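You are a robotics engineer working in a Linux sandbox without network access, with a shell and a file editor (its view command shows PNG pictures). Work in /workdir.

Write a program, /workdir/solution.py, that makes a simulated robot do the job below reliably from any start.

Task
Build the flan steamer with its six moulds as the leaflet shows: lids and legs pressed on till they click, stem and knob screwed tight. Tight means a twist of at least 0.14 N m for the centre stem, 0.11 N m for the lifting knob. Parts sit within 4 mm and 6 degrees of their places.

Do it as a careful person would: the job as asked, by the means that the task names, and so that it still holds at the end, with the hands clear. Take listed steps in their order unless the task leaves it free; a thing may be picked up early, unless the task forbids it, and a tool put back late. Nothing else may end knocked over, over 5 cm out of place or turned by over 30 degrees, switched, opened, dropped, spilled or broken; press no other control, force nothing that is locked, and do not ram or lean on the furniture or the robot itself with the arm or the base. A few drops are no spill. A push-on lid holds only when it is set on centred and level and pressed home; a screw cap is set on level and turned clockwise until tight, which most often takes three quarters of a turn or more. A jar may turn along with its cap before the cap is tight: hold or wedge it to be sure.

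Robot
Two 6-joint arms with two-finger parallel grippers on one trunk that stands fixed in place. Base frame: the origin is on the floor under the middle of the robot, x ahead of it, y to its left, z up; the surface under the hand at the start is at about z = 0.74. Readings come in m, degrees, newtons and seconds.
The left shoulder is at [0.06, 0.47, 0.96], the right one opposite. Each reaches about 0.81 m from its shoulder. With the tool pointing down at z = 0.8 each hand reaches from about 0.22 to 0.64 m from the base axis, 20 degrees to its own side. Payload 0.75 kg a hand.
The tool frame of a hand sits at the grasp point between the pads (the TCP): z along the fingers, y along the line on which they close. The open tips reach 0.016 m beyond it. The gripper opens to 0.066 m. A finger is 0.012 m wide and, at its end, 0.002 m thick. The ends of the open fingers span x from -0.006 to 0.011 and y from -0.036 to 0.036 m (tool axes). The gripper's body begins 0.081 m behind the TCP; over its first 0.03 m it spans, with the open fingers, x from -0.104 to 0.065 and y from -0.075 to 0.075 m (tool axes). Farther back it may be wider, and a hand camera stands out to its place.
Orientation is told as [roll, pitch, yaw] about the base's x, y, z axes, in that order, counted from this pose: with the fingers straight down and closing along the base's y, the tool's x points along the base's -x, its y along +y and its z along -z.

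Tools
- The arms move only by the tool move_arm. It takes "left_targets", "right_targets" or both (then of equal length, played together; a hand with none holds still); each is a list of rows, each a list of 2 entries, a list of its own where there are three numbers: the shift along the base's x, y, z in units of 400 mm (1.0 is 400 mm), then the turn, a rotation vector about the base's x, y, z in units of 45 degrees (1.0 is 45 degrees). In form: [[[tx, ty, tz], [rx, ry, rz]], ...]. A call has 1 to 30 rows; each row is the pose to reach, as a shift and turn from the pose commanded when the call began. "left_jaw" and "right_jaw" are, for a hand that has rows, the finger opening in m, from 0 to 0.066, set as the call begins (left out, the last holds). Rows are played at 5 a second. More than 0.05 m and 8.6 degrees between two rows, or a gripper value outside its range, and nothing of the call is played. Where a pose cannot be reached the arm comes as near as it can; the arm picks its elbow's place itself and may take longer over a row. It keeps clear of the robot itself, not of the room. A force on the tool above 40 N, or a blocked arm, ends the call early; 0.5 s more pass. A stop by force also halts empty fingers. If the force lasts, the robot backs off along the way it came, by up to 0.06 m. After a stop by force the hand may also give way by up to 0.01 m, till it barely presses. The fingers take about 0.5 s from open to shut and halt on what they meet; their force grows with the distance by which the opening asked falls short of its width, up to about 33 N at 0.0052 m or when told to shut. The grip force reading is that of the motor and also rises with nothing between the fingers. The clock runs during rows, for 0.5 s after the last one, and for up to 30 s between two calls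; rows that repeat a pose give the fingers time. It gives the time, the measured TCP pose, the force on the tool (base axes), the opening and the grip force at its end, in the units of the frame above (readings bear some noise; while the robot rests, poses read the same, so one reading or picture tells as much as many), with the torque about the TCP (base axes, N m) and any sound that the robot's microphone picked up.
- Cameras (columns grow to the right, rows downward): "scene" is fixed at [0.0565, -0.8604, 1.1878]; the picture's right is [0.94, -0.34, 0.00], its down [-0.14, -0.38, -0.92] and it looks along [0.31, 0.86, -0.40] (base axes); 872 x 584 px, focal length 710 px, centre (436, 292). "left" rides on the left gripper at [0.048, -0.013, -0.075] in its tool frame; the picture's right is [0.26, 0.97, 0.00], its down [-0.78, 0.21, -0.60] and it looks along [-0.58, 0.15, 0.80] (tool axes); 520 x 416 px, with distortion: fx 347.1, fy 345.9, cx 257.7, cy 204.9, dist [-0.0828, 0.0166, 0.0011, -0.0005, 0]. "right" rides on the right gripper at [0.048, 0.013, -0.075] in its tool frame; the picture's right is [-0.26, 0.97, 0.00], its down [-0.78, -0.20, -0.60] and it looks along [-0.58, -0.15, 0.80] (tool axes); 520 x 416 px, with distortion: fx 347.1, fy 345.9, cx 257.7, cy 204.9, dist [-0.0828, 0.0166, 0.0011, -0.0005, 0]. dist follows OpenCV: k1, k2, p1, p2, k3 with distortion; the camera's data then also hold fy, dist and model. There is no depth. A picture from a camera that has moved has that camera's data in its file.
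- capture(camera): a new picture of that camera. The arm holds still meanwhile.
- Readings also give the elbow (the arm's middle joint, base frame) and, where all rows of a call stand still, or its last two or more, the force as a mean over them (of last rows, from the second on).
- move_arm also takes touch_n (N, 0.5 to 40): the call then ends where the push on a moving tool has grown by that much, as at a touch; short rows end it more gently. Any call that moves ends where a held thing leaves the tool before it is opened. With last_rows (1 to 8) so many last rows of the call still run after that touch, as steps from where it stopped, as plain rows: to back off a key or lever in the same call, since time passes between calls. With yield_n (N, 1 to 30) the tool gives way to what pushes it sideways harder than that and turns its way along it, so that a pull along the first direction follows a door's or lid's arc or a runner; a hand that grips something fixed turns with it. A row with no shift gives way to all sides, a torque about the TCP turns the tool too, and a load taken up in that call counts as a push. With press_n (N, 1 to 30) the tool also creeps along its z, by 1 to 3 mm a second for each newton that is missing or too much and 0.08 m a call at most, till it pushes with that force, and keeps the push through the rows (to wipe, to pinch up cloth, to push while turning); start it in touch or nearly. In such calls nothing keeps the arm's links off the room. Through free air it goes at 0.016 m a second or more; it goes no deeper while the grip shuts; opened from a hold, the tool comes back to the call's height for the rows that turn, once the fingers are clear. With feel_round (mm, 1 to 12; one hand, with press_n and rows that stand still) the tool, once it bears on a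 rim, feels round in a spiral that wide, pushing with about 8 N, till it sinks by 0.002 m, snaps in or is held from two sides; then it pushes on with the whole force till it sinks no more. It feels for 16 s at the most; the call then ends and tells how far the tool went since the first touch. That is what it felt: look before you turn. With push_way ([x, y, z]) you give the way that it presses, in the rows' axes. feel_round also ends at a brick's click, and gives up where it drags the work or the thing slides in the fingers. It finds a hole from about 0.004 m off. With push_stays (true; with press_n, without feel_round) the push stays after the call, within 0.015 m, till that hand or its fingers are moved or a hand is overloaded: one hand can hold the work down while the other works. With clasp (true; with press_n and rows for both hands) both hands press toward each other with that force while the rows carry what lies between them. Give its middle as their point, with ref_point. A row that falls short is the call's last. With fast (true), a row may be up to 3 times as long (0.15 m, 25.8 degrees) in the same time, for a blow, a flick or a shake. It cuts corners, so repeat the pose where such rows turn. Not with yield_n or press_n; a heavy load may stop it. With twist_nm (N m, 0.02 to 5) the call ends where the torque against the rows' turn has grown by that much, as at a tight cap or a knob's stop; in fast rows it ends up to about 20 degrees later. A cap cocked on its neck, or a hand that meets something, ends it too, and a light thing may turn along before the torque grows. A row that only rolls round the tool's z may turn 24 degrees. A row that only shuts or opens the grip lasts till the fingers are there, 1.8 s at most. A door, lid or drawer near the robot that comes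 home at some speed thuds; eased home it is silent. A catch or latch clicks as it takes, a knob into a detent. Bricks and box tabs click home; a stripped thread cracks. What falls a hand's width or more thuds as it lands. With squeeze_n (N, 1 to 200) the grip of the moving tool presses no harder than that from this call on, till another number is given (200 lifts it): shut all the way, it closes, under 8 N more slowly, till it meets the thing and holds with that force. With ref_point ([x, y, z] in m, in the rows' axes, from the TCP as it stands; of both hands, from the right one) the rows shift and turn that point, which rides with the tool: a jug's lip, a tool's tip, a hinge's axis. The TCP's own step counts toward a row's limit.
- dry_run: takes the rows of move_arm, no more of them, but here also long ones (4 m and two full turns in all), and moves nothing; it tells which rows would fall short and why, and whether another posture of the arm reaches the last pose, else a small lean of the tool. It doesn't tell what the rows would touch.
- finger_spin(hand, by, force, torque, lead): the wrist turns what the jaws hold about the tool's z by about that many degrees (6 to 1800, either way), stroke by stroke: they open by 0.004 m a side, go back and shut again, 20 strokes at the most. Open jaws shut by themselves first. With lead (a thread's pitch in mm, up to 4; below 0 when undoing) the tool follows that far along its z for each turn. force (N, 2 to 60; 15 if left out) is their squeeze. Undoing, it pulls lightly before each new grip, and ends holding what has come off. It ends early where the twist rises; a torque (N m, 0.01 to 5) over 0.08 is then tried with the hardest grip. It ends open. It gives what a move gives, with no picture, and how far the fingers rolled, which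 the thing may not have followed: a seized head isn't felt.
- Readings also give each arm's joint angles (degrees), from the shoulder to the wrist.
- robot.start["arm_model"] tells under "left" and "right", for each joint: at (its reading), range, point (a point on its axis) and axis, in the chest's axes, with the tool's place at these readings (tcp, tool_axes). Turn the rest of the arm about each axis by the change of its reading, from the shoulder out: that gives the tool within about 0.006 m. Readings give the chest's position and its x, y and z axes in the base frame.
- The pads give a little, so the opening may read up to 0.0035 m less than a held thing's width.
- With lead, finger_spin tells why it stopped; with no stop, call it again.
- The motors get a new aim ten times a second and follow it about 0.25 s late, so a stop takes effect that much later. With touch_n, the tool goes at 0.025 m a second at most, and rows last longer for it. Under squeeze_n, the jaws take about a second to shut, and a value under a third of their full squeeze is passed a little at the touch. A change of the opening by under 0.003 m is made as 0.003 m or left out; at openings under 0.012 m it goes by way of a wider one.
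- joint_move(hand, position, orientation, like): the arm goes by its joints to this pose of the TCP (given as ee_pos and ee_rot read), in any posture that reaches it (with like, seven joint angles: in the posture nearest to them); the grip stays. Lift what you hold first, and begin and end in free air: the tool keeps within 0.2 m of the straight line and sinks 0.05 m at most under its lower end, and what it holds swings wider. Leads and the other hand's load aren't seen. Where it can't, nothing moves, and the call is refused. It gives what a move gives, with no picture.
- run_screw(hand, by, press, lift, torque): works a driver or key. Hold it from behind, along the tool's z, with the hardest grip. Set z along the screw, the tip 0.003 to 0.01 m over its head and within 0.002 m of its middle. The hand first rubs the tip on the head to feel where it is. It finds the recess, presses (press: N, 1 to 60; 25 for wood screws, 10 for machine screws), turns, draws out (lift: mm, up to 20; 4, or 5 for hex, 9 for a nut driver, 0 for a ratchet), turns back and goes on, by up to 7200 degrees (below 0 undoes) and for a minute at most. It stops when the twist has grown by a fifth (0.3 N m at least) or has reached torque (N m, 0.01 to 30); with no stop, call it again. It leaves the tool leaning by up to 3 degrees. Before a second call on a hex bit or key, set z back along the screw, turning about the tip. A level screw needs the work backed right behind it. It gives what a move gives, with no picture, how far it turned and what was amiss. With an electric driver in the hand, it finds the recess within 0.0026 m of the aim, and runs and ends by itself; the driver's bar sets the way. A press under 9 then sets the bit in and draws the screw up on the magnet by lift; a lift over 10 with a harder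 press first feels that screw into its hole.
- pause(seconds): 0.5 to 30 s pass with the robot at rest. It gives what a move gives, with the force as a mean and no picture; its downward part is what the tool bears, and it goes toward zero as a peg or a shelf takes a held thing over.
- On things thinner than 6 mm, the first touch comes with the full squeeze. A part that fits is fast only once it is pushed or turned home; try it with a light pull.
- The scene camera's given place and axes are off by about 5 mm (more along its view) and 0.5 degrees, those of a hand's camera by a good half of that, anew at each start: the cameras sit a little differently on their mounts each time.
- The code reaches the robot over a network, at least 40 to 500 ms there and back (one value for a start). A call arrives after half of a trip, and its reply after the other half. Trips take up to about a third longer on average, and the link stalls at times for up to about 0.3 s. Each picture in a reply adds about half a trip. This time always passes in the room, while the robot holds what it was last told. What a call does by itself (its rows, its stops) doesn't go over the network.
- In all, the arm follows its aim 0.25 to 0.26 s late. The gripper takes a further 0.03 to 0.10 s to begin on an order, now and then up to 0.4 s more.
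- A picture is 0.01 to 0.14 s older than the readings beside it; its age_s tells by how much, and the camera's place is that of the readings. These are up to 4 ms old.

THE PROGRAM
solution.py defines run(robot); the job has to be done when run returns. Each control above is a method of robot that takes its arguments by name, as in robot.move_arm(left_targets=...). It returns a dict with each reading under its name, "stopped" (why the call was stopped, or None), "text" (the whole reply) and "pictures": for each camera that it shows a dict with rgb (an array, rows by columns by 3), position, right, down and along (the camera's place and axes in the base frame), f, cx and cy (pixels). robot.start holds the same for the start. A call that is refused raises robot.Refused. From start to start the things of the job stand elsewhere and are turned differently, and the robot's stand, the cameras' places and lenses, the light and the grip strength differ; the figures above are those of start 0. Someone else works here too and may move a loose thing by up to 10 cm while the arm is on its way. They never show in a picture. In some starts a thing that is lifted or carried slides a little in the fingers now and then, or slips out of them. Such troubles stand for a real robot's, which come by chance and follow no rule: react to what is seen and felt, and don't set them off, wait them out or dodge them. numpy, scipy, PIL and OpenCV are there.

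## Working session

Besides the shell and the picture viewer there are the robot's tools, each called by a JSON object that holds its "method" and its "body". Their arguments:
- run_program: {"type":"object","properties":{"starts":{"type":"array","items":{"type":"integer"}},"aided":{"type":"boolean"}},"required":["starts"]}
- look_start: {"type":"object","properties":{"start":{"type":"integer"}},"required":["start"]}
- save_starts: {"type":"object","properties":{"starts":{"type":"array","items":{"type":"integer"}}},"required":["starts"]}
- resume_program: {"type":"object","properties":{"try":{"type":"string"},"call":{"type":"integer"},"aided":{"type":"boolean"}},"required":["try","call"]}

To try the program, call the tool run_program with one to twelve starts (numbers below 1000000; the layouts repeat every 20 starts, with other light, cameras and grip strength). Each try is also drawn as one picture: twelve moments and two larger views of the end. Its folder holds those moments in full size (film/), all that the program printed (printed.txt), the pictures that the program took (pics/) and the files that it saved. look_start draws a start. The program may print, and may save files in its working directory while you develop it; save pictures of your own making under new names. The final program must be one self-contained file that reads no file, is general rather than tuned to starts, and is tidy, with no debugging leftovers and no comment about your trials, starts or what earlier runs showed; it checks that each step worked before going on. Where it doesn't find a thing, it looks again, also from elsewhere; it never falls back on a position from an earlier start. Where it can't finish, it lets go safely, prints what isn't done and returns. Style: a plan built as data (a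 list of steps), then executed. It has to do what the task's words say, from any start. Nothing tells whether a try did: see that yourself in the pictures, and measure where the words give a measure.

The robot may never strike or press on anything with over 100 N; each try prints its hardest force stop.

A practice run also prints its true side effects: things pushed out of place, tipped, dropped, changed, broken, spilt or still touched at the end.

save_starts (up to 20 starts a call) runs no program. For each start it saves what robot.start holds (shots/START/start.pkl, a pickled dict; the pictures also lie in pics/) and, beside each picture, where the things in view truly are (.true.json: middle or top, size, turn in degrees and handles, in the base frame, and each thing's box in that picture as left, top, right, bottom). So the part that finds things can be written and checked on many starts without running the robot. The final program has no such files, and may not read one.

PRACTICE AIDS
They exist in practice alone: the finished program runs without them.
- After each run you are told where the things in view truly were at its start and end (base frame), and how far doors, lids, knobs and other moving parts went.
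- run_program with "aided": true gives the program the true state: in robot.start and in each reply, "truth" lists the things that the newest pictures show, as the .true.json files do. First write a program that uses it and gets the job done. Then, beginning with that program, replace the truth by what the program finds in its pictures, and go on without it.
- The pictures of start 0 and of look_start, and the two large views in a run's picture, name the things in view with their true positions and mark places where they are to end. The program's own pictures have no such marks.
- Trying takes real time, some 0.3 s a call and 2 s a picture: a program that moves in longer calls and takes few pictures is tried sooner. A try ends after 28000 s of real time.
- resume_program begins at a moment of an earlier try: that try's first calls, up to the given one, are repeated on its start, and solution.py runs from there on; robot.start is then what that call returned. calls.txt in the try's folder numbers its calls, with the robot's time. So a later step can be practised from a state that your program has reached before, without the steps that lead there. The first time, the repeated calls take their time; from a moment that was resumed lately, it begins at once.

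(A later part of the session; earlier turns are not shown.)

```bash
cd /workdir; cat src/10_geom.py src/20_shapes.py src/50_room.py
```

```text
"""Builds the two-tier flan steamer with both arms.

The parts are found and followed by fitting their edges to the pictures. The same fit learns how
far the arms truly are from their readings. The job itself is the list PLAN at the end.
"""
import contextlib
import functools
import itertools
from typing import NamedTuple

import cv2
import numpy as np
from scipy.spatial.transform import Rotation

MM = 1e-3
DEG = np.pi / 180
UP = np.array([0.0, 0.0, 1.0])
TABLE_Z = 0.74
TRAY_Z = 0.744


# ---------------------------------------------------------------- frames

def rot_x(a):
    c, s = np.cos(a), np.sin(a)
    return np.array([[1, 0, 0], [0, c, -s], [0, s, c]])


def rot_y(a):
    c, s = np.cos(a), np.sin(a)
    return np.array([[c, 0, s], [0, 1, 0], [-s, 0, c]])


def rot_z(a):
    c, s = np.cos(a), np.sin(a)
    return np.array([[c, -s, 0], [s, c, 0], [0, 0, 1]])


def rot_exp(vector):
    return cv2.Rodrigues(np.array(vector, float))[0]


def rot_log(matrix):
    return Rotation.from_matrix(matrix).as_rotvec()


def turn_onto(a, b):
    """The smallest rotation that takes direction a to direction b."""
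    axis = np.cross(a, b)
    return rot_exp(axis / (norm(axis) + 1e-12) * np.arctan2(norm(axis), a @ b))


def frame(p=(0, 0, 0), rotation=np.eye(3)):
    pose = np.eye(4)
    pose[:3, :3], pose[:3, 3] = rotation, p
    return pose


def inverse(pose):
    return frame(-pose[:3, 3] @ pose[:3, :3], pose[:3, :3].T)


def apply(pose, points):
    return np.asarray(points) @ pose[:3, :3].T + pose[:3, 3]


def shifted(pose, by):
    return frame(by) @ pose


def norm(v):
    return np.linalg.norm(v, axis=-1)


def wrap(angle, period=2 * np.pi):
    return (angle + period / 2) % period - period / 2


def bearing(v):
    return np.arctan2(v[1], v[0])


def tilt(pose):
    return np.arccos(np.clip(pose[2, 2], -1, 1))


def twists(pose):
    """Twists about the base origin for shifts along and turns about a frame's own axes."""
    axes = pose[:3, :3]
    return np.block([[axes, np.cross(pose[:3, 3], axes.T).T], [np.zeros((3, 3)), axes]])


def cross(a, b):
    return a[..., [1, 2, 0]] * b[..., [2, 0, 1]] - a[..., [2, 0, 1]] * b[..., [1, 2, 0]]


def small_move(x):
    return frame(x[:3], rot_exp(x[3:]))


# ---------------------------------------------------------------- arm geometry

SIDE = {"left": -1, "right": 1}
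UPPER_ARM = np.array([0.05955, 0.0, 0.3])
FOREARM = 0.3
HAND = 0.1997
FINGERS_DOWN = np.diag([-1.0, 1.0, -1.0])


def tool_axes(yaw, lean=0.0):
    """Fingers down, closing level, camera looking along yaw; lean swings the tips that way."""
    return rot_z(yaw) @ rot_y(-lean) @ FINGERS_DOWN


def forward(shoulder, q):
    """The tool's pose, and each joint's axis and a point on it."""
    waist = rot_z(q[0])
    elbow = shoulder + waist @ rot_y(q[1]) @ UPPER_ARM
    fore = waist @ rot_y(q[1] + q[2] - np.pi / 2) @ rot_x(q[3])
    wrist = elbow + fore[:, 0] * FOREARM
    hand = fore @ rot_y(q[4]) @ rot_x(q[5])
    axes = np.array([UP, waist[:, 1], waist[:, 1], fore[:, 0], fore[:, 1], hand[:, 0]])
    points = np.array([shoulder, shoulder, elbow, wrist, wrist, wrist])
    return frame(wrist + hand[:, 0] * HAND, hand @ rot_y(np.pi / 2)), axes, points


def joints_for(shoulder, pose):
    """Joint angles for a tool pose, elbow up; the arm is straight where the pose is out of reach."""
    wrist = pose[:3, 3] - pose[:3, 2] * HAND - shoulder
    upper, crook = norm(UPPER_ARM), np.arctan2(UPPER_ARM[0], UPPER_ARM[2])
    cosine = np.clip((wrist @ wrist - upper ** 2 - FOREARM ** 2) / (2 * upper * FOREARM), -1, 1)
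    bend = np.arccos(cosine)
    rise = np.arctan2(FOREARM * np.sin(bend), upper + FOREARM * cosine)
    q = [bearing(wrist), np.arctan2(norm(wrist[:2]), wrist[2]) - rise - crook, bend + crook]
    m = (rot_z(q[0]) @ rot_y(q[1] + q[2] - np.pi / 2)).T @ pose[:3, :3] @ rot_y(-np.pi / 2)
    return np.array(q + [np.arctan2(m[1, 0], -m[2, 0]), np.arccos(np.clip(m[0, 0], -1, 1)),
                         np.arctan2(m[0, 1], m[0, 2])])


# ---------------------------------------------------------------- shapes of the parts

def slices(profile):
    """Radii and heights of discs, at most 15 mm apart, that together bound a turned body."""
    found = {}
    for a, b in zip(profile, profile[1:]):
        for r, z in np.linspace(a[:2], b[:2], 2 + int(abs(b[1] - a[1]) / 15)):
            found[round(z)] = max(r, found.get(round(z), 0))
    return [(r, z) for z, r in found.items() if r > 0]


class Shape:
    """A part made of turned bodies and flat bars, given in mm with the origin under its middle.

    A body is (x, y, profile). The profile runs from the bottom up the outside and down the inside
    as (radius, height, weight); the weight says how well that corner shows as an edge.
    A bar is (bearing, from radius, to radius, half width, bottom, top). An octagon is (radius, height).
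    """

    def __init__(self, bodies, bars=(), octagons=()):
        self.octagons = MM * np.array(octagons)
        self.circles = np.array([(x * MM, y * MM, r * MM, z * MM, w)
                                 for x, y, profile in bodies for r, z, w in profile if w])
        self.bands = MM * np.array([(x, y, a[0], a[1], b[0], b[1] + 0.01 * (a[1] == b[1]))
                                    for x, y, profile in bodies for a, b in zip(profile, profile[1:])])
        self.discs = MM * np.array([(x, y, z, r) for x, y, profile in bodies for r, z in slices(profile)])
        self.bars = [(rot_z(bar[0]), *(MM * np.array(bar[1:]))) for bar in bars]
        self.radius = (norm(self.bands[:, :2]) + self.bands[:, [2, 4]].max(1)).max()
        self.height = self.bands[:, [3, 5]].max()

    def edges(self, eye, step):
        """Points, tangents and weights of the edges seen from eye, hidden ones included."""
        found = []

        def add_line(a, b, weight):
            n = max(2, int(norm(b - a) / step))
            along = (np.arange(n)[:, None] + 0.5) / n
            found.append((a + along * (b - a), np.tile((b - a) / norm(b - a), (n, 1)), np.full(n, weight)))

        for x, y, r, z, weight in self.circles:
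            n = max(10, int(2 * np.pi * r / step))
            a = np.arange(n) * 2 * np.pi / n
            found.append((np.c_[x + r * np.cos(a), y + r * np.sin(a), np.full(n, z)],
                          np.c_[-np.sin(a), np.cos(a), np.zeros(n)], np.full(n, weight)))
        for x, y, r0, z0, r1, z1 in self.bands:
            if z1 - z0 < 4 * MM:
                continue
            cosine = (r0 + (r1 - r0) * (eye[2] - z0) / (z1 - z0)) / norm(eye[:2] - (x, y))
            for sign in (-1, 1) if abs(cosine) < 0.97 else ():
                out = rot_z(bearing(eye[:2] - (x, y)) + sign * np.arccos(cosine))[:, 0]
                add_line((x, y, z0) + out * r0, (x, y, z1) + out * r1, 1.0)
        for turn, start, end, half, _, top in self.bars:
            for y in (-half, half):
                add_line(turn @ (start, y, top), turn @ (end, y, top), 1.0)
        for (r, z), k in itertools.product(self.octagons, range(8)):
            add_line(rot_z((k - 0.5) * 45 * DEG) @ (r, 0, z), rot_z((k + 0.5) * 45 * DEG) @ (r, 0, z), 1.0)
        return [np.concatenate(column) for column in zip(*found)]

    def hides(self, points, eye, skip=0.8 * MM):
        """Which of the points this part hides from eye."""
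        ray = eye - points
        ray /= norm(ray)[:, None]
        ray[np.abs(ray[:, 2]) < 1e-6, 2] = 1e-6
        x, y, r0, z0, r1, z1 = self.bands.T[:, :, None]
        t0, t1 = (z0 - points[:, 2]) / ray[:, 2], (z1 - points[:, 2]) / ray[:, 2]
        near, far = np.maximum(np.minimum(t0, t1), skip), np.maximum(t0, t1)
        slope = (r1 - r0) / (z1 - z0)
        dx, dy, r, dr = points[:, 0] - x, points[:, 1] - y, r0 + slope * (points[:, 2] - z0), slope * ray[:, 2]
        a = ray[:, 0] ** 2 + ray[:, 1] ** 2 - dr ** 2 + 1e-12
        b = dx * ray[:, 0] + dy * ray[:, 1] - r * dr
        gaps = np.array([np.hypot(dx + t * ray[:, 0], dy + t * ray[:, 1]) - (r + t * dr)
                         for t in (near, far, np.clip(-b / a, near, far))])
        hidden = ((far > near) & (gaps.min(0) < -0.02 * MM) & (gaps.max(0) > -0.02 * MM)).any(0)
        for turn, _, end, half, bottom, top in self.bars:
            for z in (bottom, top):
                t = (z - points[:, 2]) / ray[:, 2]
                hit = (points + t[:, None] * ray) @ turn
                hidden |= (t > skip) & (hit[:, 0] > 0) & (hit[:, 0] < end) & (np.abs(hit[:, 1]) < half)
        return hidden


SPOKES = [k * 120 * DEG for k in range(3)]
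PEGS = [rot_z(a) @ (68, 0, 0) for a in SPOKES]
SEATS = [rot_z(a) @ (-52, 0, 0) for a in SPOKES]


def spider(z, hub, spoke_end):
    """The base or the shelf: three seats and three spokes whose underside lies at z."""
    seat = [(0, z, 0), (26, z, 0.4), (26.1, z + 10, 1), (24, z + 10, 0), (23, z + 9, 0.4),
            (23, z + 3.6, 0.7), (0, z + 3.6, 0)]
    bodies = [(0, 0, hub)] + [(*p[:2], spoke_end) for p in PEGS] + [(*p[:2], seat) for p in SEATS]
    bars = [(a, 13, 60, 5, z, z + 3) for a in SPOKES] + [(a + np.pi, 13, 26, 5, z, z + 3) for a in SPOKES]
    return Shape(bodies, bars)


SHAPES = {
    "base": spider(10, [(0, 10, 0), (12, 10, 0), (12, 13, 0), (2.9, 13, 0.6), (2.9, 26, 0), (2, 27, 0.3), (0, 27, 0)],
                   [(0, 0, 0), (7.8, 0, 0), (7.8, 10, 0), (9, 10, 0), (9.1, 13, 1), (2.9, 13, 0.6), (2.9, 21, 0.3),
                    (2, 22, 0), (0, 22, 0)]),
    "shelf": spider(0, [(6.5, 0, 0), (11, 0, 0), (11, 3, 0.3), (11, 24, 1), (8, 24, 0), (6.5, 22.6, 0.7), (6.5, 0, 0)],
                    [(3.5, 0, 0), (9, 0, 0.5), (9, 6, 1), (5, 6, 0.4), (3.5, 4.3, 0.6), (3.5, 0, 0)]),
    "mould": Shape([(0, 0, [(0, 0, 0), (20, 0, 0), (21.7, 3, 0.4), (27, 35, 0), (27.1, 42, 1), (24.2, 42, 1),
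                            (19.2, 4.5, 0.4), (0, 4.5, 0)])]),
    "lid": Shape([(0, 0, [(0, 0, 0), (30.5, 0, 0.8), (30.5, 8, 1), (8.5, 10, 0.5), (9, 20.5, 0.6), (7.5, 22, 0),
                          (0, 22, 0)])]),
    "leg": Shape([(0, 0, [(0, 0, 0), (7, 0, 1), (7, 68, 1), (2.9, 68, 0.4), (2.9, 76, 0.3), (2, 77, 0), (0, 77, 0)])]),
    "stem": Shape([(0, 0, [(0, 0, 0), (6, 0, 1), (6, 92, 0), (11.8, 92, 1), (11.8, 144, 1), (2.8, 144, 0.4),
                           (2.8, 154, 0.3), (0, 154, 0)])]),
    "knob": Shape([(0, 0, [(0, 0, 0), (10.5, 0, 0.5), (10.5, 14.5, 0), (18.4, 14.5, 0), (18.4, 18, 0), (18.4, 21, 0),
                           (18.4, 24, 0), (0, 28, 0)])], octagons=[(20, 14.5), (20, 24)]),
}


# Corners of the near and the far finger as the right camera sees them, in mm from the pad's plane:
# the first four are its outline round the tip, the rest its mount.
FINGERS = MM * np.array([
    [(15.7, 14.3, -16.1), (9.2, 0.1, 16.6), (-1.5, 0.2, 17.2), (-20.6, 5.3, -41.4),
     (24, 8, -39), (26, 30, -40), (16, 36, -53), (-10, 30, -60), (-22, 4, -60)],
    [(15.3, -13.3, -15.3), (8.8, 0.4, 16.5), (-1.7, 0.1, 17.1), (-17.8, -3.3, -35.2),
     (20, -1, -35), (22, -32, -33), (17, -40, -42), (-10, -30, -70), (-22, -2, -70)]])
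PAD_MIDDLE = 3 * MM
TIP = 17 * MM




# ---------------------------------------------------------------- the room

COUNTS = {"base": 1, "shelf": 1, "lid": 6, "mould": 6, "stem": 1, "knob": 1, "leg": 3}


def doubt(kind, across, along, tip, turn):
    """Sigmas of a part's pose; the turn of a round part does not count."""
    return spread(across, along, tip, turn if kind in ("base", "shelf", "knob") else 0.001)


def around(point, radius):
    return norm((MAP - point)[..., :2]) < radius


class Room:
    """What has been found: the parts, the trays and the leaflet."""

    def __init__(self, belief):
        self.belief = belief
        self.lost = [Part(belief, kind, np.eye(4), np.zeros(6)) for kind, n in COUNTS.items() for _ in range(n)]
        self.base = self.lost[0]
        self.parts = []
        self.pins = []  # where the legs and the stem stood on their tray
        self.last_seen = {}
        self.in_tray = self.in_table = -np.ones(MAP.shape[:2], np.float32)
        self.leaflet = frame((0.6, 0, TABLE_Z)), 0.3

    def steamer(self):
        """The base, then all that has been put on it."""
        return [self.base] + [part for part in self.parts if part.rides_on(self.base) and part is not self.base]

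    def loose(self, kind):
        return [part for part in self.parts if part.kind == kind and part.parent is None]

    def forget(self, part):
        self.last_seen[part.kind] = part.place()
        part.put(None, part.pose(), np.zeros(6))
        self.parts.remove(part)
        self.lost.insert(0, part)

    def read_table(self, views):
        """Finds the blue trays, the table between them, and the foot of the white leaflet."""
        red, _, blue = cv2.split(table_picture(views) + 1)
        blueness = (blue - red) / (blue + red)
        trays = [cv2.boxPoints(cv2.minAreaRect(corners)) for corners in patches(blueness > 0.12, 0.025)[:2]]
        if len(trays) < 2:
            raise Trouble("the two trays were not found")
        self.in_tray = depth_inside(trays)
        self.in_table = depth_inside([cv2.convexHull(np.vstack(trays))])
        table = MAP[self.in_table > 0]
        wood = np.median(blueness[(self.in_table > 0) & (self.in_tray < 0)])
        behind = (self.in_table < 0) & (MAP[..., 0] > table[:, 0].mean())
        self.leaflet = frame((table[:, 0].max() + 0.06, table[:, 1].mean(), TABLE_Z)), 0.3
        for corners in patches(behind & (blueness > wood / 2) & (red > 70), 0.01)[:1]:
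            ends = MAP[tuple(cv2.approxPolyDP(corners, 5, True)[:, 0, ::-1].T)]
            left, right = max(zip(ends, np.roll(ends, 1, 0)), key=lambda pair: pair[0][1] - pair[1][1])
            self.leaflet = frame((left + right) / 2, rot_z(bearing(left - right) - np.pi / 2)), norm(left - right) / 2

    def floor(self, point):
        """The height of what a thing stands on there, and how sure that is in mm."""
        depth = on_map(self.in_tray, point)
        return (TRAY_Z if depth > 0 else TABLE_Z), (0.3 if abs(depth) > 0.012 else 2.0)

    def columns(self, without=None):
        """The parts as upright columns: x, y, top, radius."""
        found = [np.zeros((0, 4))]
        for part in self.parts:
            if part is not without:
                pose, radii = part.pose(), part.shape.discs[:, 3]
                tops = apply(pose, part.shape.discs[:, :3]) + np.outer(radii * np.sin(tilt(pose)), UP)
                found.append(np.c_[tops, radii])
        return np.vstack(found)

    def gaps(self, without=None):
        """For each place of the map, how far it is to the nearest part."""
        free = np.ones(MAP.shape[:2], np.uint8)
        for x, y, _, radius in (self.columns(without) - (*MAP[0, 0], 0)) / GRID:
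            cv2.circle(free, (round(y), round(x)), round(radius), 0, -1)
        return GRID * cv2.distanceTransform(free, cv2.DIST_L2, 5)

    def free_for(self, part, margin):
        """The places of the map where a part would stand level and this clear of other things."""
        radius = part.shape.radius
        free = (self.gaps(part) > radius + margin) & (np.abs(self.in_tray) > radius + 0.012)
        for pin in self.pins:
            free &= ~around(pin, radius + 0.012)
        return free

    def best_spot(self, allowed, cost):
        """The pose on the table or a tray at the allowed place of least cost."""
        if not allowed.any():
            raise Trouble("there is no free place on the table")
        point = MAP[allowed][cost[allowed].argmin()]
        return frame((*point[:2], self.floor(point)[0]))

    def candidates(self, kind, views, area, count):
        if kind in ("base", "shelf"):
            wider = cv2.dilate(area.astype(np.uint8), np.ones((55, 55), np.uint8)) > 0
            scores, turns = spider_map(score_map(views, SEAT, wider))
        else:
            scores, turns = score_map(views, SHAPES[kind], area), np.zeros(area.shape)
        return [frame((*MAP[index][:2], self.floor(MAP[index])[0]), rot_z(turns[index] + more * DEG))
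                for score, index in peaks(scores * area, count, 0.015) if score > 0.1
                for more in ((0, 15, 30) if kind == "knob" else (0,))]

    def try_at(self, part, pose, views, across):
        """Fits the part near a pose to the views; gives how well they bear it out."""
        part.put(None, pose, doubt(part.kind, across, self.floor(pose[:3, 3])[1], 0.1, 5))
        shares = [fit(view.recalled(), [part], self.parts, 0.5, int(4 * across)) for view in views]
        shares = [share for share in shares if share is not None]
        return sum(shares) / (len(shares) + 0.15)

    def calibrate(self, views):
        """Finds the base between the trays in the view that shows it best, and learns from the other
        views of it how far the arms are from their readings."""
        between = (self.in_tray < -0.02) & (self.in_table > -0.04)
        known, trials = self.belief.snapshot(), []
        for view in views:
            for pose in self.candidates("base", [view], between, 2):
                share = self.try_at(self.base, pose, [view], 20)
                trials.append((share * (on_map(self.in_tray, self.base.place()) < 0), pose, view))
                self.belief.restore(known)
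            if any(share > 0.8 for share, _, _ in trials):
                break
        for _, pose, first in sorted(trials, key=lambda trial: -trial[0])[:4]:
            self.try_at(self.base, pose, [first], 20)
            matched = [first]
            for view in views * 2:
                if view not in matched and (fit(view.recalled(), [self.base], need=0.6, tries=60) or 0) >= 0.6:
                    matched.append(view)
            if all(sum(view.camera is other.camera for view in matched) >= 2 for other in views):
                self.parts.append(self.lost.pop(0))
                return
            self.belief.restore(known)
        raise Trouble("the base was not found")

    def locate(self, kind, views, area):
        """Looks in the views for the lost parts of a kind. Gives the likeliest places that it turned down."""
        lost = [part for part in self.lost if part.kind == kind]
        room = min(SHAPES[kind].radius, 0.03) - 5 * MM
        poses = self.candidates(kind, views, area & (self.gaps() > room), 2 * len(lost) + 4) if lost else []
        tried = [(1.0, pose) for pose in poses]
        for need in (0.68, 0.52):
            waiting, tried = sorted(tried, key=lambda entry: -entry[0]), []
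            for share, pose in waiting:
                if not lost or on_map(self.gaps(), pose[:3, 3]) < room:
                    continue
                known = self.belief.snapshot()
                share = self.try_at(lost[0], pose, views, 3) if share > need else share
                if share > need and on_map(self.gaps(), lost[0].place()) > room:
                    self.lost.remove(lost[0])
                    self.parts.append(lost.pop(0))
                else:
                    self.belief.restore(known)
                    tried.append((share, pose))
        return [pose[:3, 3] for _, pose in tried[:3]]
```

```bash
cd /workdir; cat src/30_vision.py src/35_finding.py
```

```text
# ---------------------------------------------------------------- pictures

def sample(image, uv):
    """The image's values at pixel positions of any shape; zero outside it."""
    flat = uv.reshape(-1, 2).astype(np.float32)
    count, width = len(flat), 4096 if len(flat) > 4096 else max(len(flat), 1)
    flat = np.resize(flat, (max(1, -(-count // width)), width, 2))
    values = cv2.remap(image, flat, None, cv2.INTER_LINEAR)
    return values.reshape(-1, *image.shape[2:])[:count].reshape(uv.shape[:-1] + image.shape[2:])


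def picture_pose(picture):
    axes = np.c_[picture["right"], picture["down"], picture["along"]]
    return frame(picture["position"], Rotation.from_matrix(axes).as_matrix())


class View:
    """One picture, with its lens, its edge maps and the node that carries the camera."""

    def __init__(self, picture, camera, opening):
        self.camera = camera
        self.reading = picture_pose(picture) @ inverse(camera.local)
        self.rgb = np.asarray(picture["rgb"])
        self.focal = np.array([picture["f"], picture.get("fy", picture["f"])])
        self.centre = np.array([picture["cx"], picture["cy"]])
        self.dist = np.array(picture.get("dist", np.zeros(5)))
        levels = np.sqrt(cv2.GaussianBlur(self.rgb.astype(np.float32), (0, 0), 0.7) + 12) * 22
        gx, gy = cv2.Scharr(levels, -1, 1, 0) / 32, cv2.Scharr(levels, -1, 0, 1) / 32
        self.tensor = np.dstack([(gx * gx).sum(2), (gx * gy).sum(2), (gy * gy).sum(2)])
        self.floor = max(3.0, 1.6 * np.sqrt(np.median(self.tensor[..., 0] + self.tensor[..., 2])))
        self.clear = np.pad(np.ones(np.subtract(self.rgb.shape[:2], 6), np.float32), 3)
        self.opening = opening

    def recalled(self):
        """Sets the arm's reading to the one that it had for this picture."""
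        self.camera.parent.read(self.reading)
        return self

    def project(self, points, pose=None):
        pose = self.camera.pose() if pose is None else pose
        local = (points - pose[:3, 3]) @ pose[:3, :3]
        depth = np.maximum(local[..., 2], MM)
        x, y = np.clip(local[..., 0] / depth, -1.6, 1.6), np.clip(local[..., 1] / depth, -1.6, 1.6)
        k1, k2, p1, p2 = self.dist[:4]
        r2 = x * x + y * y
        radial = 1 + r2 * (k1 + r2 * k2)
        return np.stack([x * radial + 2 * p1 * x * y + p2 * (r2 + 2 * x * x),
                         y * radial + p1 * (r2 + 2 * y * y) + 2 * p2 * x * y], -1) * self.focal + self.centre

    def shows(self, points):
        """Which points are in the picture and not behind a finger."""
        uv = self.project(points)
        between_pads = np.abs(apply(inverse(self.camera.parent.pose()), points)[:, 1]) < self.opening / 2 + 2 * MM
        inside = ((uv > 3) & (uv < np.subtract(self.rgb.shape[1::-1], 4))).all(1)
        return np.where(between_pads, inside, sample(self.clear, uv) > 0.99)

    def project_edges(self, points, tangents, pose=None):
        """Pixel positions and unit normals of edge points."""
        pose = self.camera.pose() if pose is None else pose
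        uv = self.project(points, pose)
        along = self.project(points + 1e-4 * tangents, pose) - uv
        along /= norm(along)[..., None] + 1e-12
        return uv, np.stack([along[..., 1], -along[..., 0]], -1)

    @functools.lru_cache(maxsize=6)
    def edge_field(self, blur):
        xx, xy, yy = cv2.split(self.tensor)
        peak = cv2.dilate(xx + yy, np.ones((3, 3), np.uint8))
        weight = self.clear * ((xx + yy) / (peak + 1e-6)) ** 2 / (peak + (1.5 * self.floor) ** 2)
        field = np.dstack([(xx - yy) * weight, 2 * xy * weight]) * np.hypot(1, 1.5 * blur)
        return cv2.GaussianBlur(field.astype(np.float32), (0, 0), blur)

    def agreement(self, uv, normals, blur):
        """About 1 where the picture has an edge across the normal, 0 in blank or cluttered places."""
        values = sample(self.edge_field(blur), uv)
        nx, ny = normals[..., 0], normals[..., 1]
        return np.minimum(values[..., 0] * (nx * nx - ny * ny) + values[..., 1] * 2 * nx * ny, 1)

    def nearest_edges(self, uv, normals, reach):
        """For each point the offset along its normal to the best edge nearby, and how sure it is."""
        offsets = np.arange(-reach - 0.5, reach + 0.51, 0.5)
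        t = sample(self.tensor, uv[:, None] + offsets[:, None] * normals[:, None])
        nx, ny = normals[:, :1], normals[:, 1:]
        across = np.maximum(t[..., 0] * nx * nx + 2 * t[..., 1] * nx * ny + t[..., 2] * ny * ny, 0)
        aligned = across > 0.75 * (t[..., 0] + t[..., 2])
        g = cv2.blur(np.sqrt(across), (3, 1))
        mid = g[:, 1:-1]
        peaks = (mid > g[:, :-2]) & (mid >= g[:, 2:]) & (mid > self.floor) & aligned[:, 1:-1]
        merit = peaks * np.minimum(mid, 5 * self.floor) * np.exp(-(offsets[1:-1] / reach) ** 2)
        rows, best = np.arange(len(uv)), merit.argmax(1) + 1
        a, b, c = g[rows, best - 1], g[rows, best], g[rows, best + 1]
        offset = offsets[best] + np.clip(0.25 * (a - c) / np.minimum(a - 2 * b + c, -1e-6), -0.5, 0.5)
        return offset, (merit.max(1) > 0) * np.minimum(b / (3 * self.floor), 1)


# ---------------------------------------------------------------- what is known, and how well

class Belief:
    """Mean and covariance of small corrections to all poses and to the arms' readings."""

    def __init__(self):
        self.x = np.zeros(0)
        self.cov = np.zeros((0, 0))

    def add(self, sigmas):
        span = slice(len(self.x), len(self.x) + len(sigmas))
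        self.x = np.r_[self.x, np.zeros(len(sigmas))]
        self.cov = np.pad(self.cov, (0, len(sigmas)))
        self.loosen(span, sigmas)
        return span

    def loosen(self, span, sigmas):
        self.cov[span, span] += np.diag(np.square(sigmas))

    def fade(self, span, keep, sigmas):
        """Keeps only this share of what is known about the span."""
        self.x[span] *= keep
        self.cov[span, :] *= keep
        self.cov[:, span] *= keep
        self.loosen(span, np.sqrt(1 - keep ** 2) * np.asarray(sigmas))

    def snapshot(self):
        return self.x.copy(), self.cov.copy()

    def restore(self, snapshot):
        self.x, self.cov = (array.copy() for array in snapshot)

    def solve(self, prior, jacobian, residual, weight):
        """Best state for measurements linearised at the present one, and the covariance it takes off."""
        used = np.flatnonzero(np.abs(jacobian).sum(0))
        j = jacobian[:, used]
        info = j.T @ (j * weight[:, None])
        spread = self.cov[:, used]
        mix = np.linalg.inv(np.eye(len(used)) + info @ spread[used])
        pull = mix @ (j.T @ (weight * (j @ (self.x - prior)[used] - residual)))
        return prior + spread @ pull, spread @ mix @ info @ spread.T, pull @ spread[used] @ pull


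def spread(across, along, tip, turn):
    """Sigmas of a pose in its own axes, from mm and degrees."""
    return np.array([across * MM, across * MM, along * MM, tip * DEG, tip * DEG, turn * DEG])


class Node:
    """A frame that stands in the room or rides on another one."""

    def __init__(self, belief, parent, local, sigmas):
        self.belief, self.parent, self.local = belief, parent, local
        self.span = belief.add(sigmas)

    def relative(self):
        return self.local @ small_move(self.belief.x[self.span])

    def pose(self):
        return self.parent.pose() @ self.relative() if self.parent else self.relative()

    def place(self):
        return self.pose()[:3, 3]

    def jacobian(self):
        j = self.parent.jacobian() if self.parent else np.zeros((6, len(self.belief.x)))
        j[:, self.span] = twists(self.pose())
        return j

    def put(self, parent, local, sigmas):
        self.parent, self.local = parent, local
        self.belief.fade(self.span, 0.0, sigmas)

    def loosen(self, sigmas, about=None):
        """Adds doubt along and about the node's own axes, or those of another frame."""
        mix = np.eye(6) if about is None else twists(inverse(self.pose()) @ about)
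        self.belief.cov[self.span, self.span] += mix * np.square(sigmas) @ mix.T


class Part(Node):
    def __init__(self, belief, kind, pose, sigmas):
        super().__init__(belief, None, pose, sigmas)
        self.kind, self.shape = kind, SHAPES[kind]

    def rides_on(self, node):
        return self is node or isinstance(self.parent, Part) and self.parent.rides_on(node)


class Tool:
    """An arm's true tool frame: the read joints plus fixed offsets, flex under weight, and play."""

    OFFSET = DEG * np.array([1.0, 1.2, 1.8, 3.0, 2.5, 3.0])
    FLEX = DEG * np.array([0.01, 0.8, 1.0, 4.0, 5.0, 0.01])
    PLAY = DEG * np.array([0.05, 0.06, 0.08, 0.15, 0.15, 0.15])

    def __init__(self, belief, shoulder):
        self.belief, self.shoulder = belief, shoulder
        self.offset, self.flex, self.play = (belief.add(s) for s in (self.OFFSET, self.FLEX, self.PLAY))
        self.q = None

    def load(self, q, weight=0):
        """Gravity's torque on the joints, in kg m."""
        pose, axes, points = forward(self.shoulder, q)
        masses = [(0.5, points[2], 2), (0.8, points[3], 3), (0.9, apply(pose, (-0.01, 0, -0.1)), 6), (weight, pose[:3, 3], 3)]
        return sum(mass * (axes * cross(at - points, -UP)).sum(1) * (np.arange(6) < joints)
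                   for mass, at, joints in masses)

    def read(self, pose):
        q = joints_for(self.shoulder, pose)
        if self.q is not None:
            self.belief.fade(self.play, np.exp(-np.abs(q - self.q).max() / (15 * DEG)), self.PLAY)
        self.q, self.torque = q, self.load(q)

    def error(self, torque):
        x = self.belief.x
        return x[self.offset] + x[self.flex] * torque + x[self.play]

    def pose(self):
        return forward(self.shoulder, self.q + self.error(self.torque))[0]

    def jacobian(self):
        _, axes, points = forward(self.shoulder, self.q + self.error(self.torque))
        j = np.zeros((6, len(self.belief.x)))
        j[:, self.offset] = j[:, self.play] = np.c_[np.cross(points, axes), axes].T
        j[:, self.flex] = j[:, self.play] * self.torque
        return j

    def reading_for(self, pose):
        """The joint readings at which the tool truly has this pose."""
        q = joints_for(self.shoulder, pose)
        return q - self.error(self.load(q))


# ---------------------------------------------------------------- fitting edges

def outline(view, part, others=(), pixels=3.0, pose=None):
    """The part's edges that the view can see: points and tangents in its frame, and weights."""
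    pose = part.pose() if pose is None else pose
    eye = view.camera.place()
    middle = apply(pose, (0, 0, part.shape.height / 2))
    step = pixels * norm(eye - middle) / view.focal[0]
    points, tangents, weights = part.shape.edges(apply(inverse(pose), eye), step)
    world = apply(pose, points)
    seen = np.flatnonzero(view.shows(world))
    for thing in [part] + [other for other in others if other is not part]:
        into = inverse(pose if thing is part else thing.pose())
        local, local_eye = apply(into, world[seen]), apply(into, eye)
        size = np.hypot(thing.shape.radius, thing.shape.height / 2)
        ray = local_eye - local
        near = norm(np.cross(ray, local - (0, 0, thing.shape.height / 2))) < size * norm(ray)
        if near.any():
            seen = np.delete(seen, np.flatnonzero(near)[thing.shape.hides(local[near], local_eye)])
    return points[seen], tangents[seen], weights[seen]


def balanced(weights, normals):
    """Weights that sum to one and keep long straight edges from outvoting the rest."""
    alike = normals @ normals.T
    for _ in range(4):
        alike *= alike
    weights = weights / np.sqrt(alike @ weights + 1e-3)
    return weights / weights.sum()


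def edge_rows(view, node, points, tangents):
    """Pixels and normals of a node's edge points, and how each pixel moves with the state."""
    pose, camera = node.pose(), view.camera.pose()
    world = apply(pose, points)
    uv, normals = view.project_edges(world, tangents @ pose[:3, :3].T, camera)
    slope = ((view.project(world + 1e-5 * np.eye(3)[:, None], camera) - uv) * normals).sum(2).T / 1e-5
    return uv, normals, np.c_[slope, np.cross(world, slope)] @ (node.jacobian() - view.camera.jacobian())


def refine(view, outlines, prior, reaches=(3, 2, 2, 1.5, 1.5)):
    """Moves the state till the outlines lie on edges. Gives each node's share of matched edge,
    the covariance this takes off, and how surprising the new state is."""
    belief = view.camera.belief
    for reach in reaches:
        rows, shares = [], {}
        for node, (points, tangents, weights) in outlines.items():
            uv, normals, jacobian = edge_rows(view, node, points, tangents)
            offset, sure = view.nearest_edges(uv, normals, reach)
            trust = weights * sure * min(1.0, 120 / weights.sum())
            rows.append((jacobian, -offset, trust / (1 + (2.5 * offset / reach) ** 2)))
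            shares[node] = balanced(weights, normals) @ ((sure > 0) & (np.abs(offset) < 0.9))
        belief.x, gain, surprise = belief.solve(prior, *(np.concatenate(column) for column in zip(*rows)))
    return shares, gain, surprise


def best_shift(view, uv, normals, weights, reach, blur):
    """The shift of an outline in the picture, within reach, that puts most of it on edges."""
    steps = np.arange(-int(reach / blur), int(reach / blur) + 1) * blur
    shifts = np.stack(np.meshgrid(steps, steps), -1).reshape(-1, 2)
    scores = view.agreement(uv + shifts[:, None], normals, blur) @ weights / weights.sum()
    return scores.max(), shifts[scores.argmax()]


def search(view, outlines, prior, tries):
    """Tries states drawn from the belief, each slid to where it matches best; gives the best few."""
    belief = view.camera.belief
    thin = max(1, sum(len(o[0]) for o in outlines.values()) // 130)
    rows = [(*edge_rows(view, node, o[0][::thin], o[1][::thin]), o[2][::thin]) for node, o in outlines.items()]
    uv, normals, jacobian, weights = (np.concatenate(column) for column in zip(*rows))
    used = np.flatnonzero(np.abs(jacobian).sum(0))
    values, vectors = np.linalg.eigh(belief.cov[np.ix_(used, used)])
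    root = vectors * np.sqrt(np.maximum(values, 0))
    doubt = norm(jacobian[:, used] @ root).max()
    blur = 1.0 if doubt < 6 else 2.0
    dice = np.random.default_rng(0)
    found = []
    for k in range(tries if doubt > 1.5 else 1):
        draw = root @ dice.normal(size=len(used)) * (k > 0)
        slide = np.linalg.lstsq(normals, jacobian[:, used] @ draw, rcond=None)[0]
        moved = uv + normals * (jacobian[:, used] @ draw - normals @ slide)[:, None]
        score, shift = best_shift(view, moved, normals, weights, np.clip(3 * doubt, 2, 60), blur)
        found.append((score, ((moved + shift - uv) * normals).sum(1)))
    found.sort(key=lambda entry: -entry[0])
    return [belief.solve(prior, jacobian, -offsets, weights)[0] for _, offsets in found[:4]]


def fit(view, parts, others=(), need=0.55, tries=16):
    """Fits parts that hang together to a view; see fit_outlines."""
    def outlines():
        seen = {part: outline(view, part, others) for part in parts}
        return {part: o for part, o in seen.items() if o[2].sum() > 8}

    return fit_outlines(view, outlines, need, tries)


def fit_outlines(view, outlines, need, tries):
    """Changes the belief only if the outlines match the view well enough.
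    Gives the share of them that matched, or None if too little of them is in view."""
    belief = view.camera.belief
    prior = belief.x.copy()

    def total(seen, shares):
        return np.average([shares[p] for p in seen], weights=[seen[p][2].sum() for p in seen])

    seen = outlines()
    if sum(o[2].sum() for o in seen.values()) < 15:
        return None
    results = []
    for belief.x in search(view, seen, prior, tries):
        shares, _, surprise = refine(view, seen, prior, (4, 3, 2, 1.5))
        results.append((total(seen, shares) - 0.003 * surprise, belief.x))
    belief.x = max(results, key=lambda entry: entry[0])[1]
    seen = outlines() or seen
    shares, gain, surprise = refine(view, seen, prior, (2, 1.5, 1.5))
    share = total(seen, shares) - 0.003 * max(0, surprise - 20)
    if share < need:
        belief.x = prior
    else:
        belief.cov = belief.cov - (gain + gain.T) / 2
    return share




# ---------------------------------------------------------------- finding parts on the table

GRID = 2 * MM
CELL = 20
MAP = np.stack(np.meshgrid(0.16 + GRID * np.arange(19 * CELL), -0.72 + GRID * np.arange(36 * CELL), [TRAY_Z - MM],
                           indexing="ij"), -1)[:, :, 0]
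SEAT = Shape([(0, 0, [(0, 7, 0), (26, 7, 0.4), (26.1, 17, 1), (24, 17, 0), (23, 16, 0.4), (23, 10.6, 0.7), (0, 10.6, 0)])])


def evidence(view, shape, area, rest=np.eye(4)):
    """For each place of the map within area: how much of the shape's outline there lies on edges,
    and how much of it is in view. rest is how the shape lies on that place."""
    camera = view.camera.pose()
    eye = camera[:3, 3]
    result = np.zeros((2, *MAP.shape[:2]), np.float32)
    for i, j in itertools.product(range(0, MAP.shape[0], CELL), range(0, MAP.shape[1], CELL)):
        cell = np.s_[i:i + CELL, j:j + CELL]
        middle = MAP[cell].mean((0, 1))
        scale = view.focal[0] / norm(middle - eye)
        if not area[cell].any() or scale < 550 or (middle - eye) @ camera[:3, 2] < 0.6 * norm(middle - eye):
            continue
        pose = shifted(rest, middle)
        local_eye = apply(inverse(pose), eye)
        points, tangents, weights = shape.edges(local_eye, max(4 / scale, 3 * MM))
        seen = ~shape.hides(points, local_eye)
        points = apply(pose, points[seen])
        uv, normals = view.project_edges(points, tangents[seen] @ pose[:3, :3].T, camera)
        weights = balanced(weights[seen], normals)
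        slopes = (view.project(points + MM * np.eye(3)[:2, None], camera) - uv) / MM
        uv = (uv + np.tensordot((MAP[cell] - middle)[..., :2], slopes, 1)).astype(np.float32)
        blur = np.clip(round(1.5 * scale * GRID) / 2, 1.5, 3.0)
        result[(0, *cell)] = view.agreement(uv, normals, blur) @ weights
        result[(1, *cell)] = sample(view.clear, uv) @ weights
    return result


def score_map(views, shape, area, rest=np.eye(4)):
    """How well the views together show the shape at each place: about 0.6 where it is, 0.2 elsewhere."""
    matched = seen = 0
    for view in views:
        maps = evidence(view.recalled(), shape, area, rest)
        matched, seen = matched + cv2.dilate(maps[0], np.ones((3, 3), np.uint8)), seen + maps[1]
    return area * matched / (seen + 0.3)


def spider_map(seats):
    """From the score of single seats, the best score of three round each place, and their turn."""
    seats = cv2.dilate(seats, np.ones((3, 3), np.uint8))
    best, turns = np.zeros((2, *seats.shape))
    for turn in np.arange(-60, 60, 3) * DEG:
        scores = sum(np.roll(seats, -np.round((rot_z(turn) @ seat)[:2] * MM / GRID).astype(int), (0, 1)) for seat in SEATS) / 3
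        best, turns = np.maximum(scores, best), np.where(scores > best, turn, turns)
    return best, turns


def peaks(scores, count, apart):
    """The map's best places, as (score, index), no two of them nearer than apart."""
    scores, found = cv2.GaussianBlur(scores.astype(np.float32), (0, 0), 0.8), []
    for _ in range(count):
        index = np.unravel_index(scores.argmax(), scores.shape)
        found.append((scores[index], index))
        scores[norm(MAP - MAP[index]) < apart] = 0
    return found


def table_picture(views):
    """The table's colours from above, one pixel for each place of the map."""
    layers = []
    for view in views:
        camera = view.recalled().camera.pose()
        uv, rays = view.project(MAP), MAP - camera[:3, 3]
        seen = (sample(view.clear, uv) > 0.99) & (rays @ camera[:3, 2] > 0.6 * norm(rays))
        layers.append(np.where(seen[..., None], sample(cv2.blur(view.rgb, (3, 3)), uv), np.int16(256)))
    layers = np.sort(layers, 0)
    middle = (layers < 256).sum(0, keepdims=True) // 2
    return np.take_along_axis(layers, middle, 0)[0] % 256.0


def patches(mask, least_area):
    """Convex outlines of the mask's large patches, as (column, row) corners, largest first."""
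    mask = cv2.morphologyEx(mask.astype(np.uint8), cv2.MORPH_OPEN, np.ones((5, 5), np.uint8))
    found = cv2.findContours(mask, cv2.RETR_EXTERNAL, cv2.CHAIN_APPROX_SIMPLE)[0]
    return [cv2.convexHull(c)[:, 0] for c in sorted(found, key=cv2.contourArea, reverse=True)
            if cv2.contourArea(c) * GRID ** 2 > least_area]


def depth_inside(outlines):
    """For each place of the map, how far inside the outlines it is; below zero outside."""
    mask = np.zeros(MAP.shape[:2], np.uint8)
    for corners in outlines:
        cv2.fillConvexPoly(mask, corners.round().astype(np.int32), 1)
    return GRID * (cv2.distanceTransform(mask, cv2.DIST_L2, 5) - cv2.distanceTransform(1 - mask, cv2.DIST_L2, 5))


def on_map(layer, points):
    return sample(layer, ((points - MAP[0, 0]) / GRID)[..., 1::-1])
```

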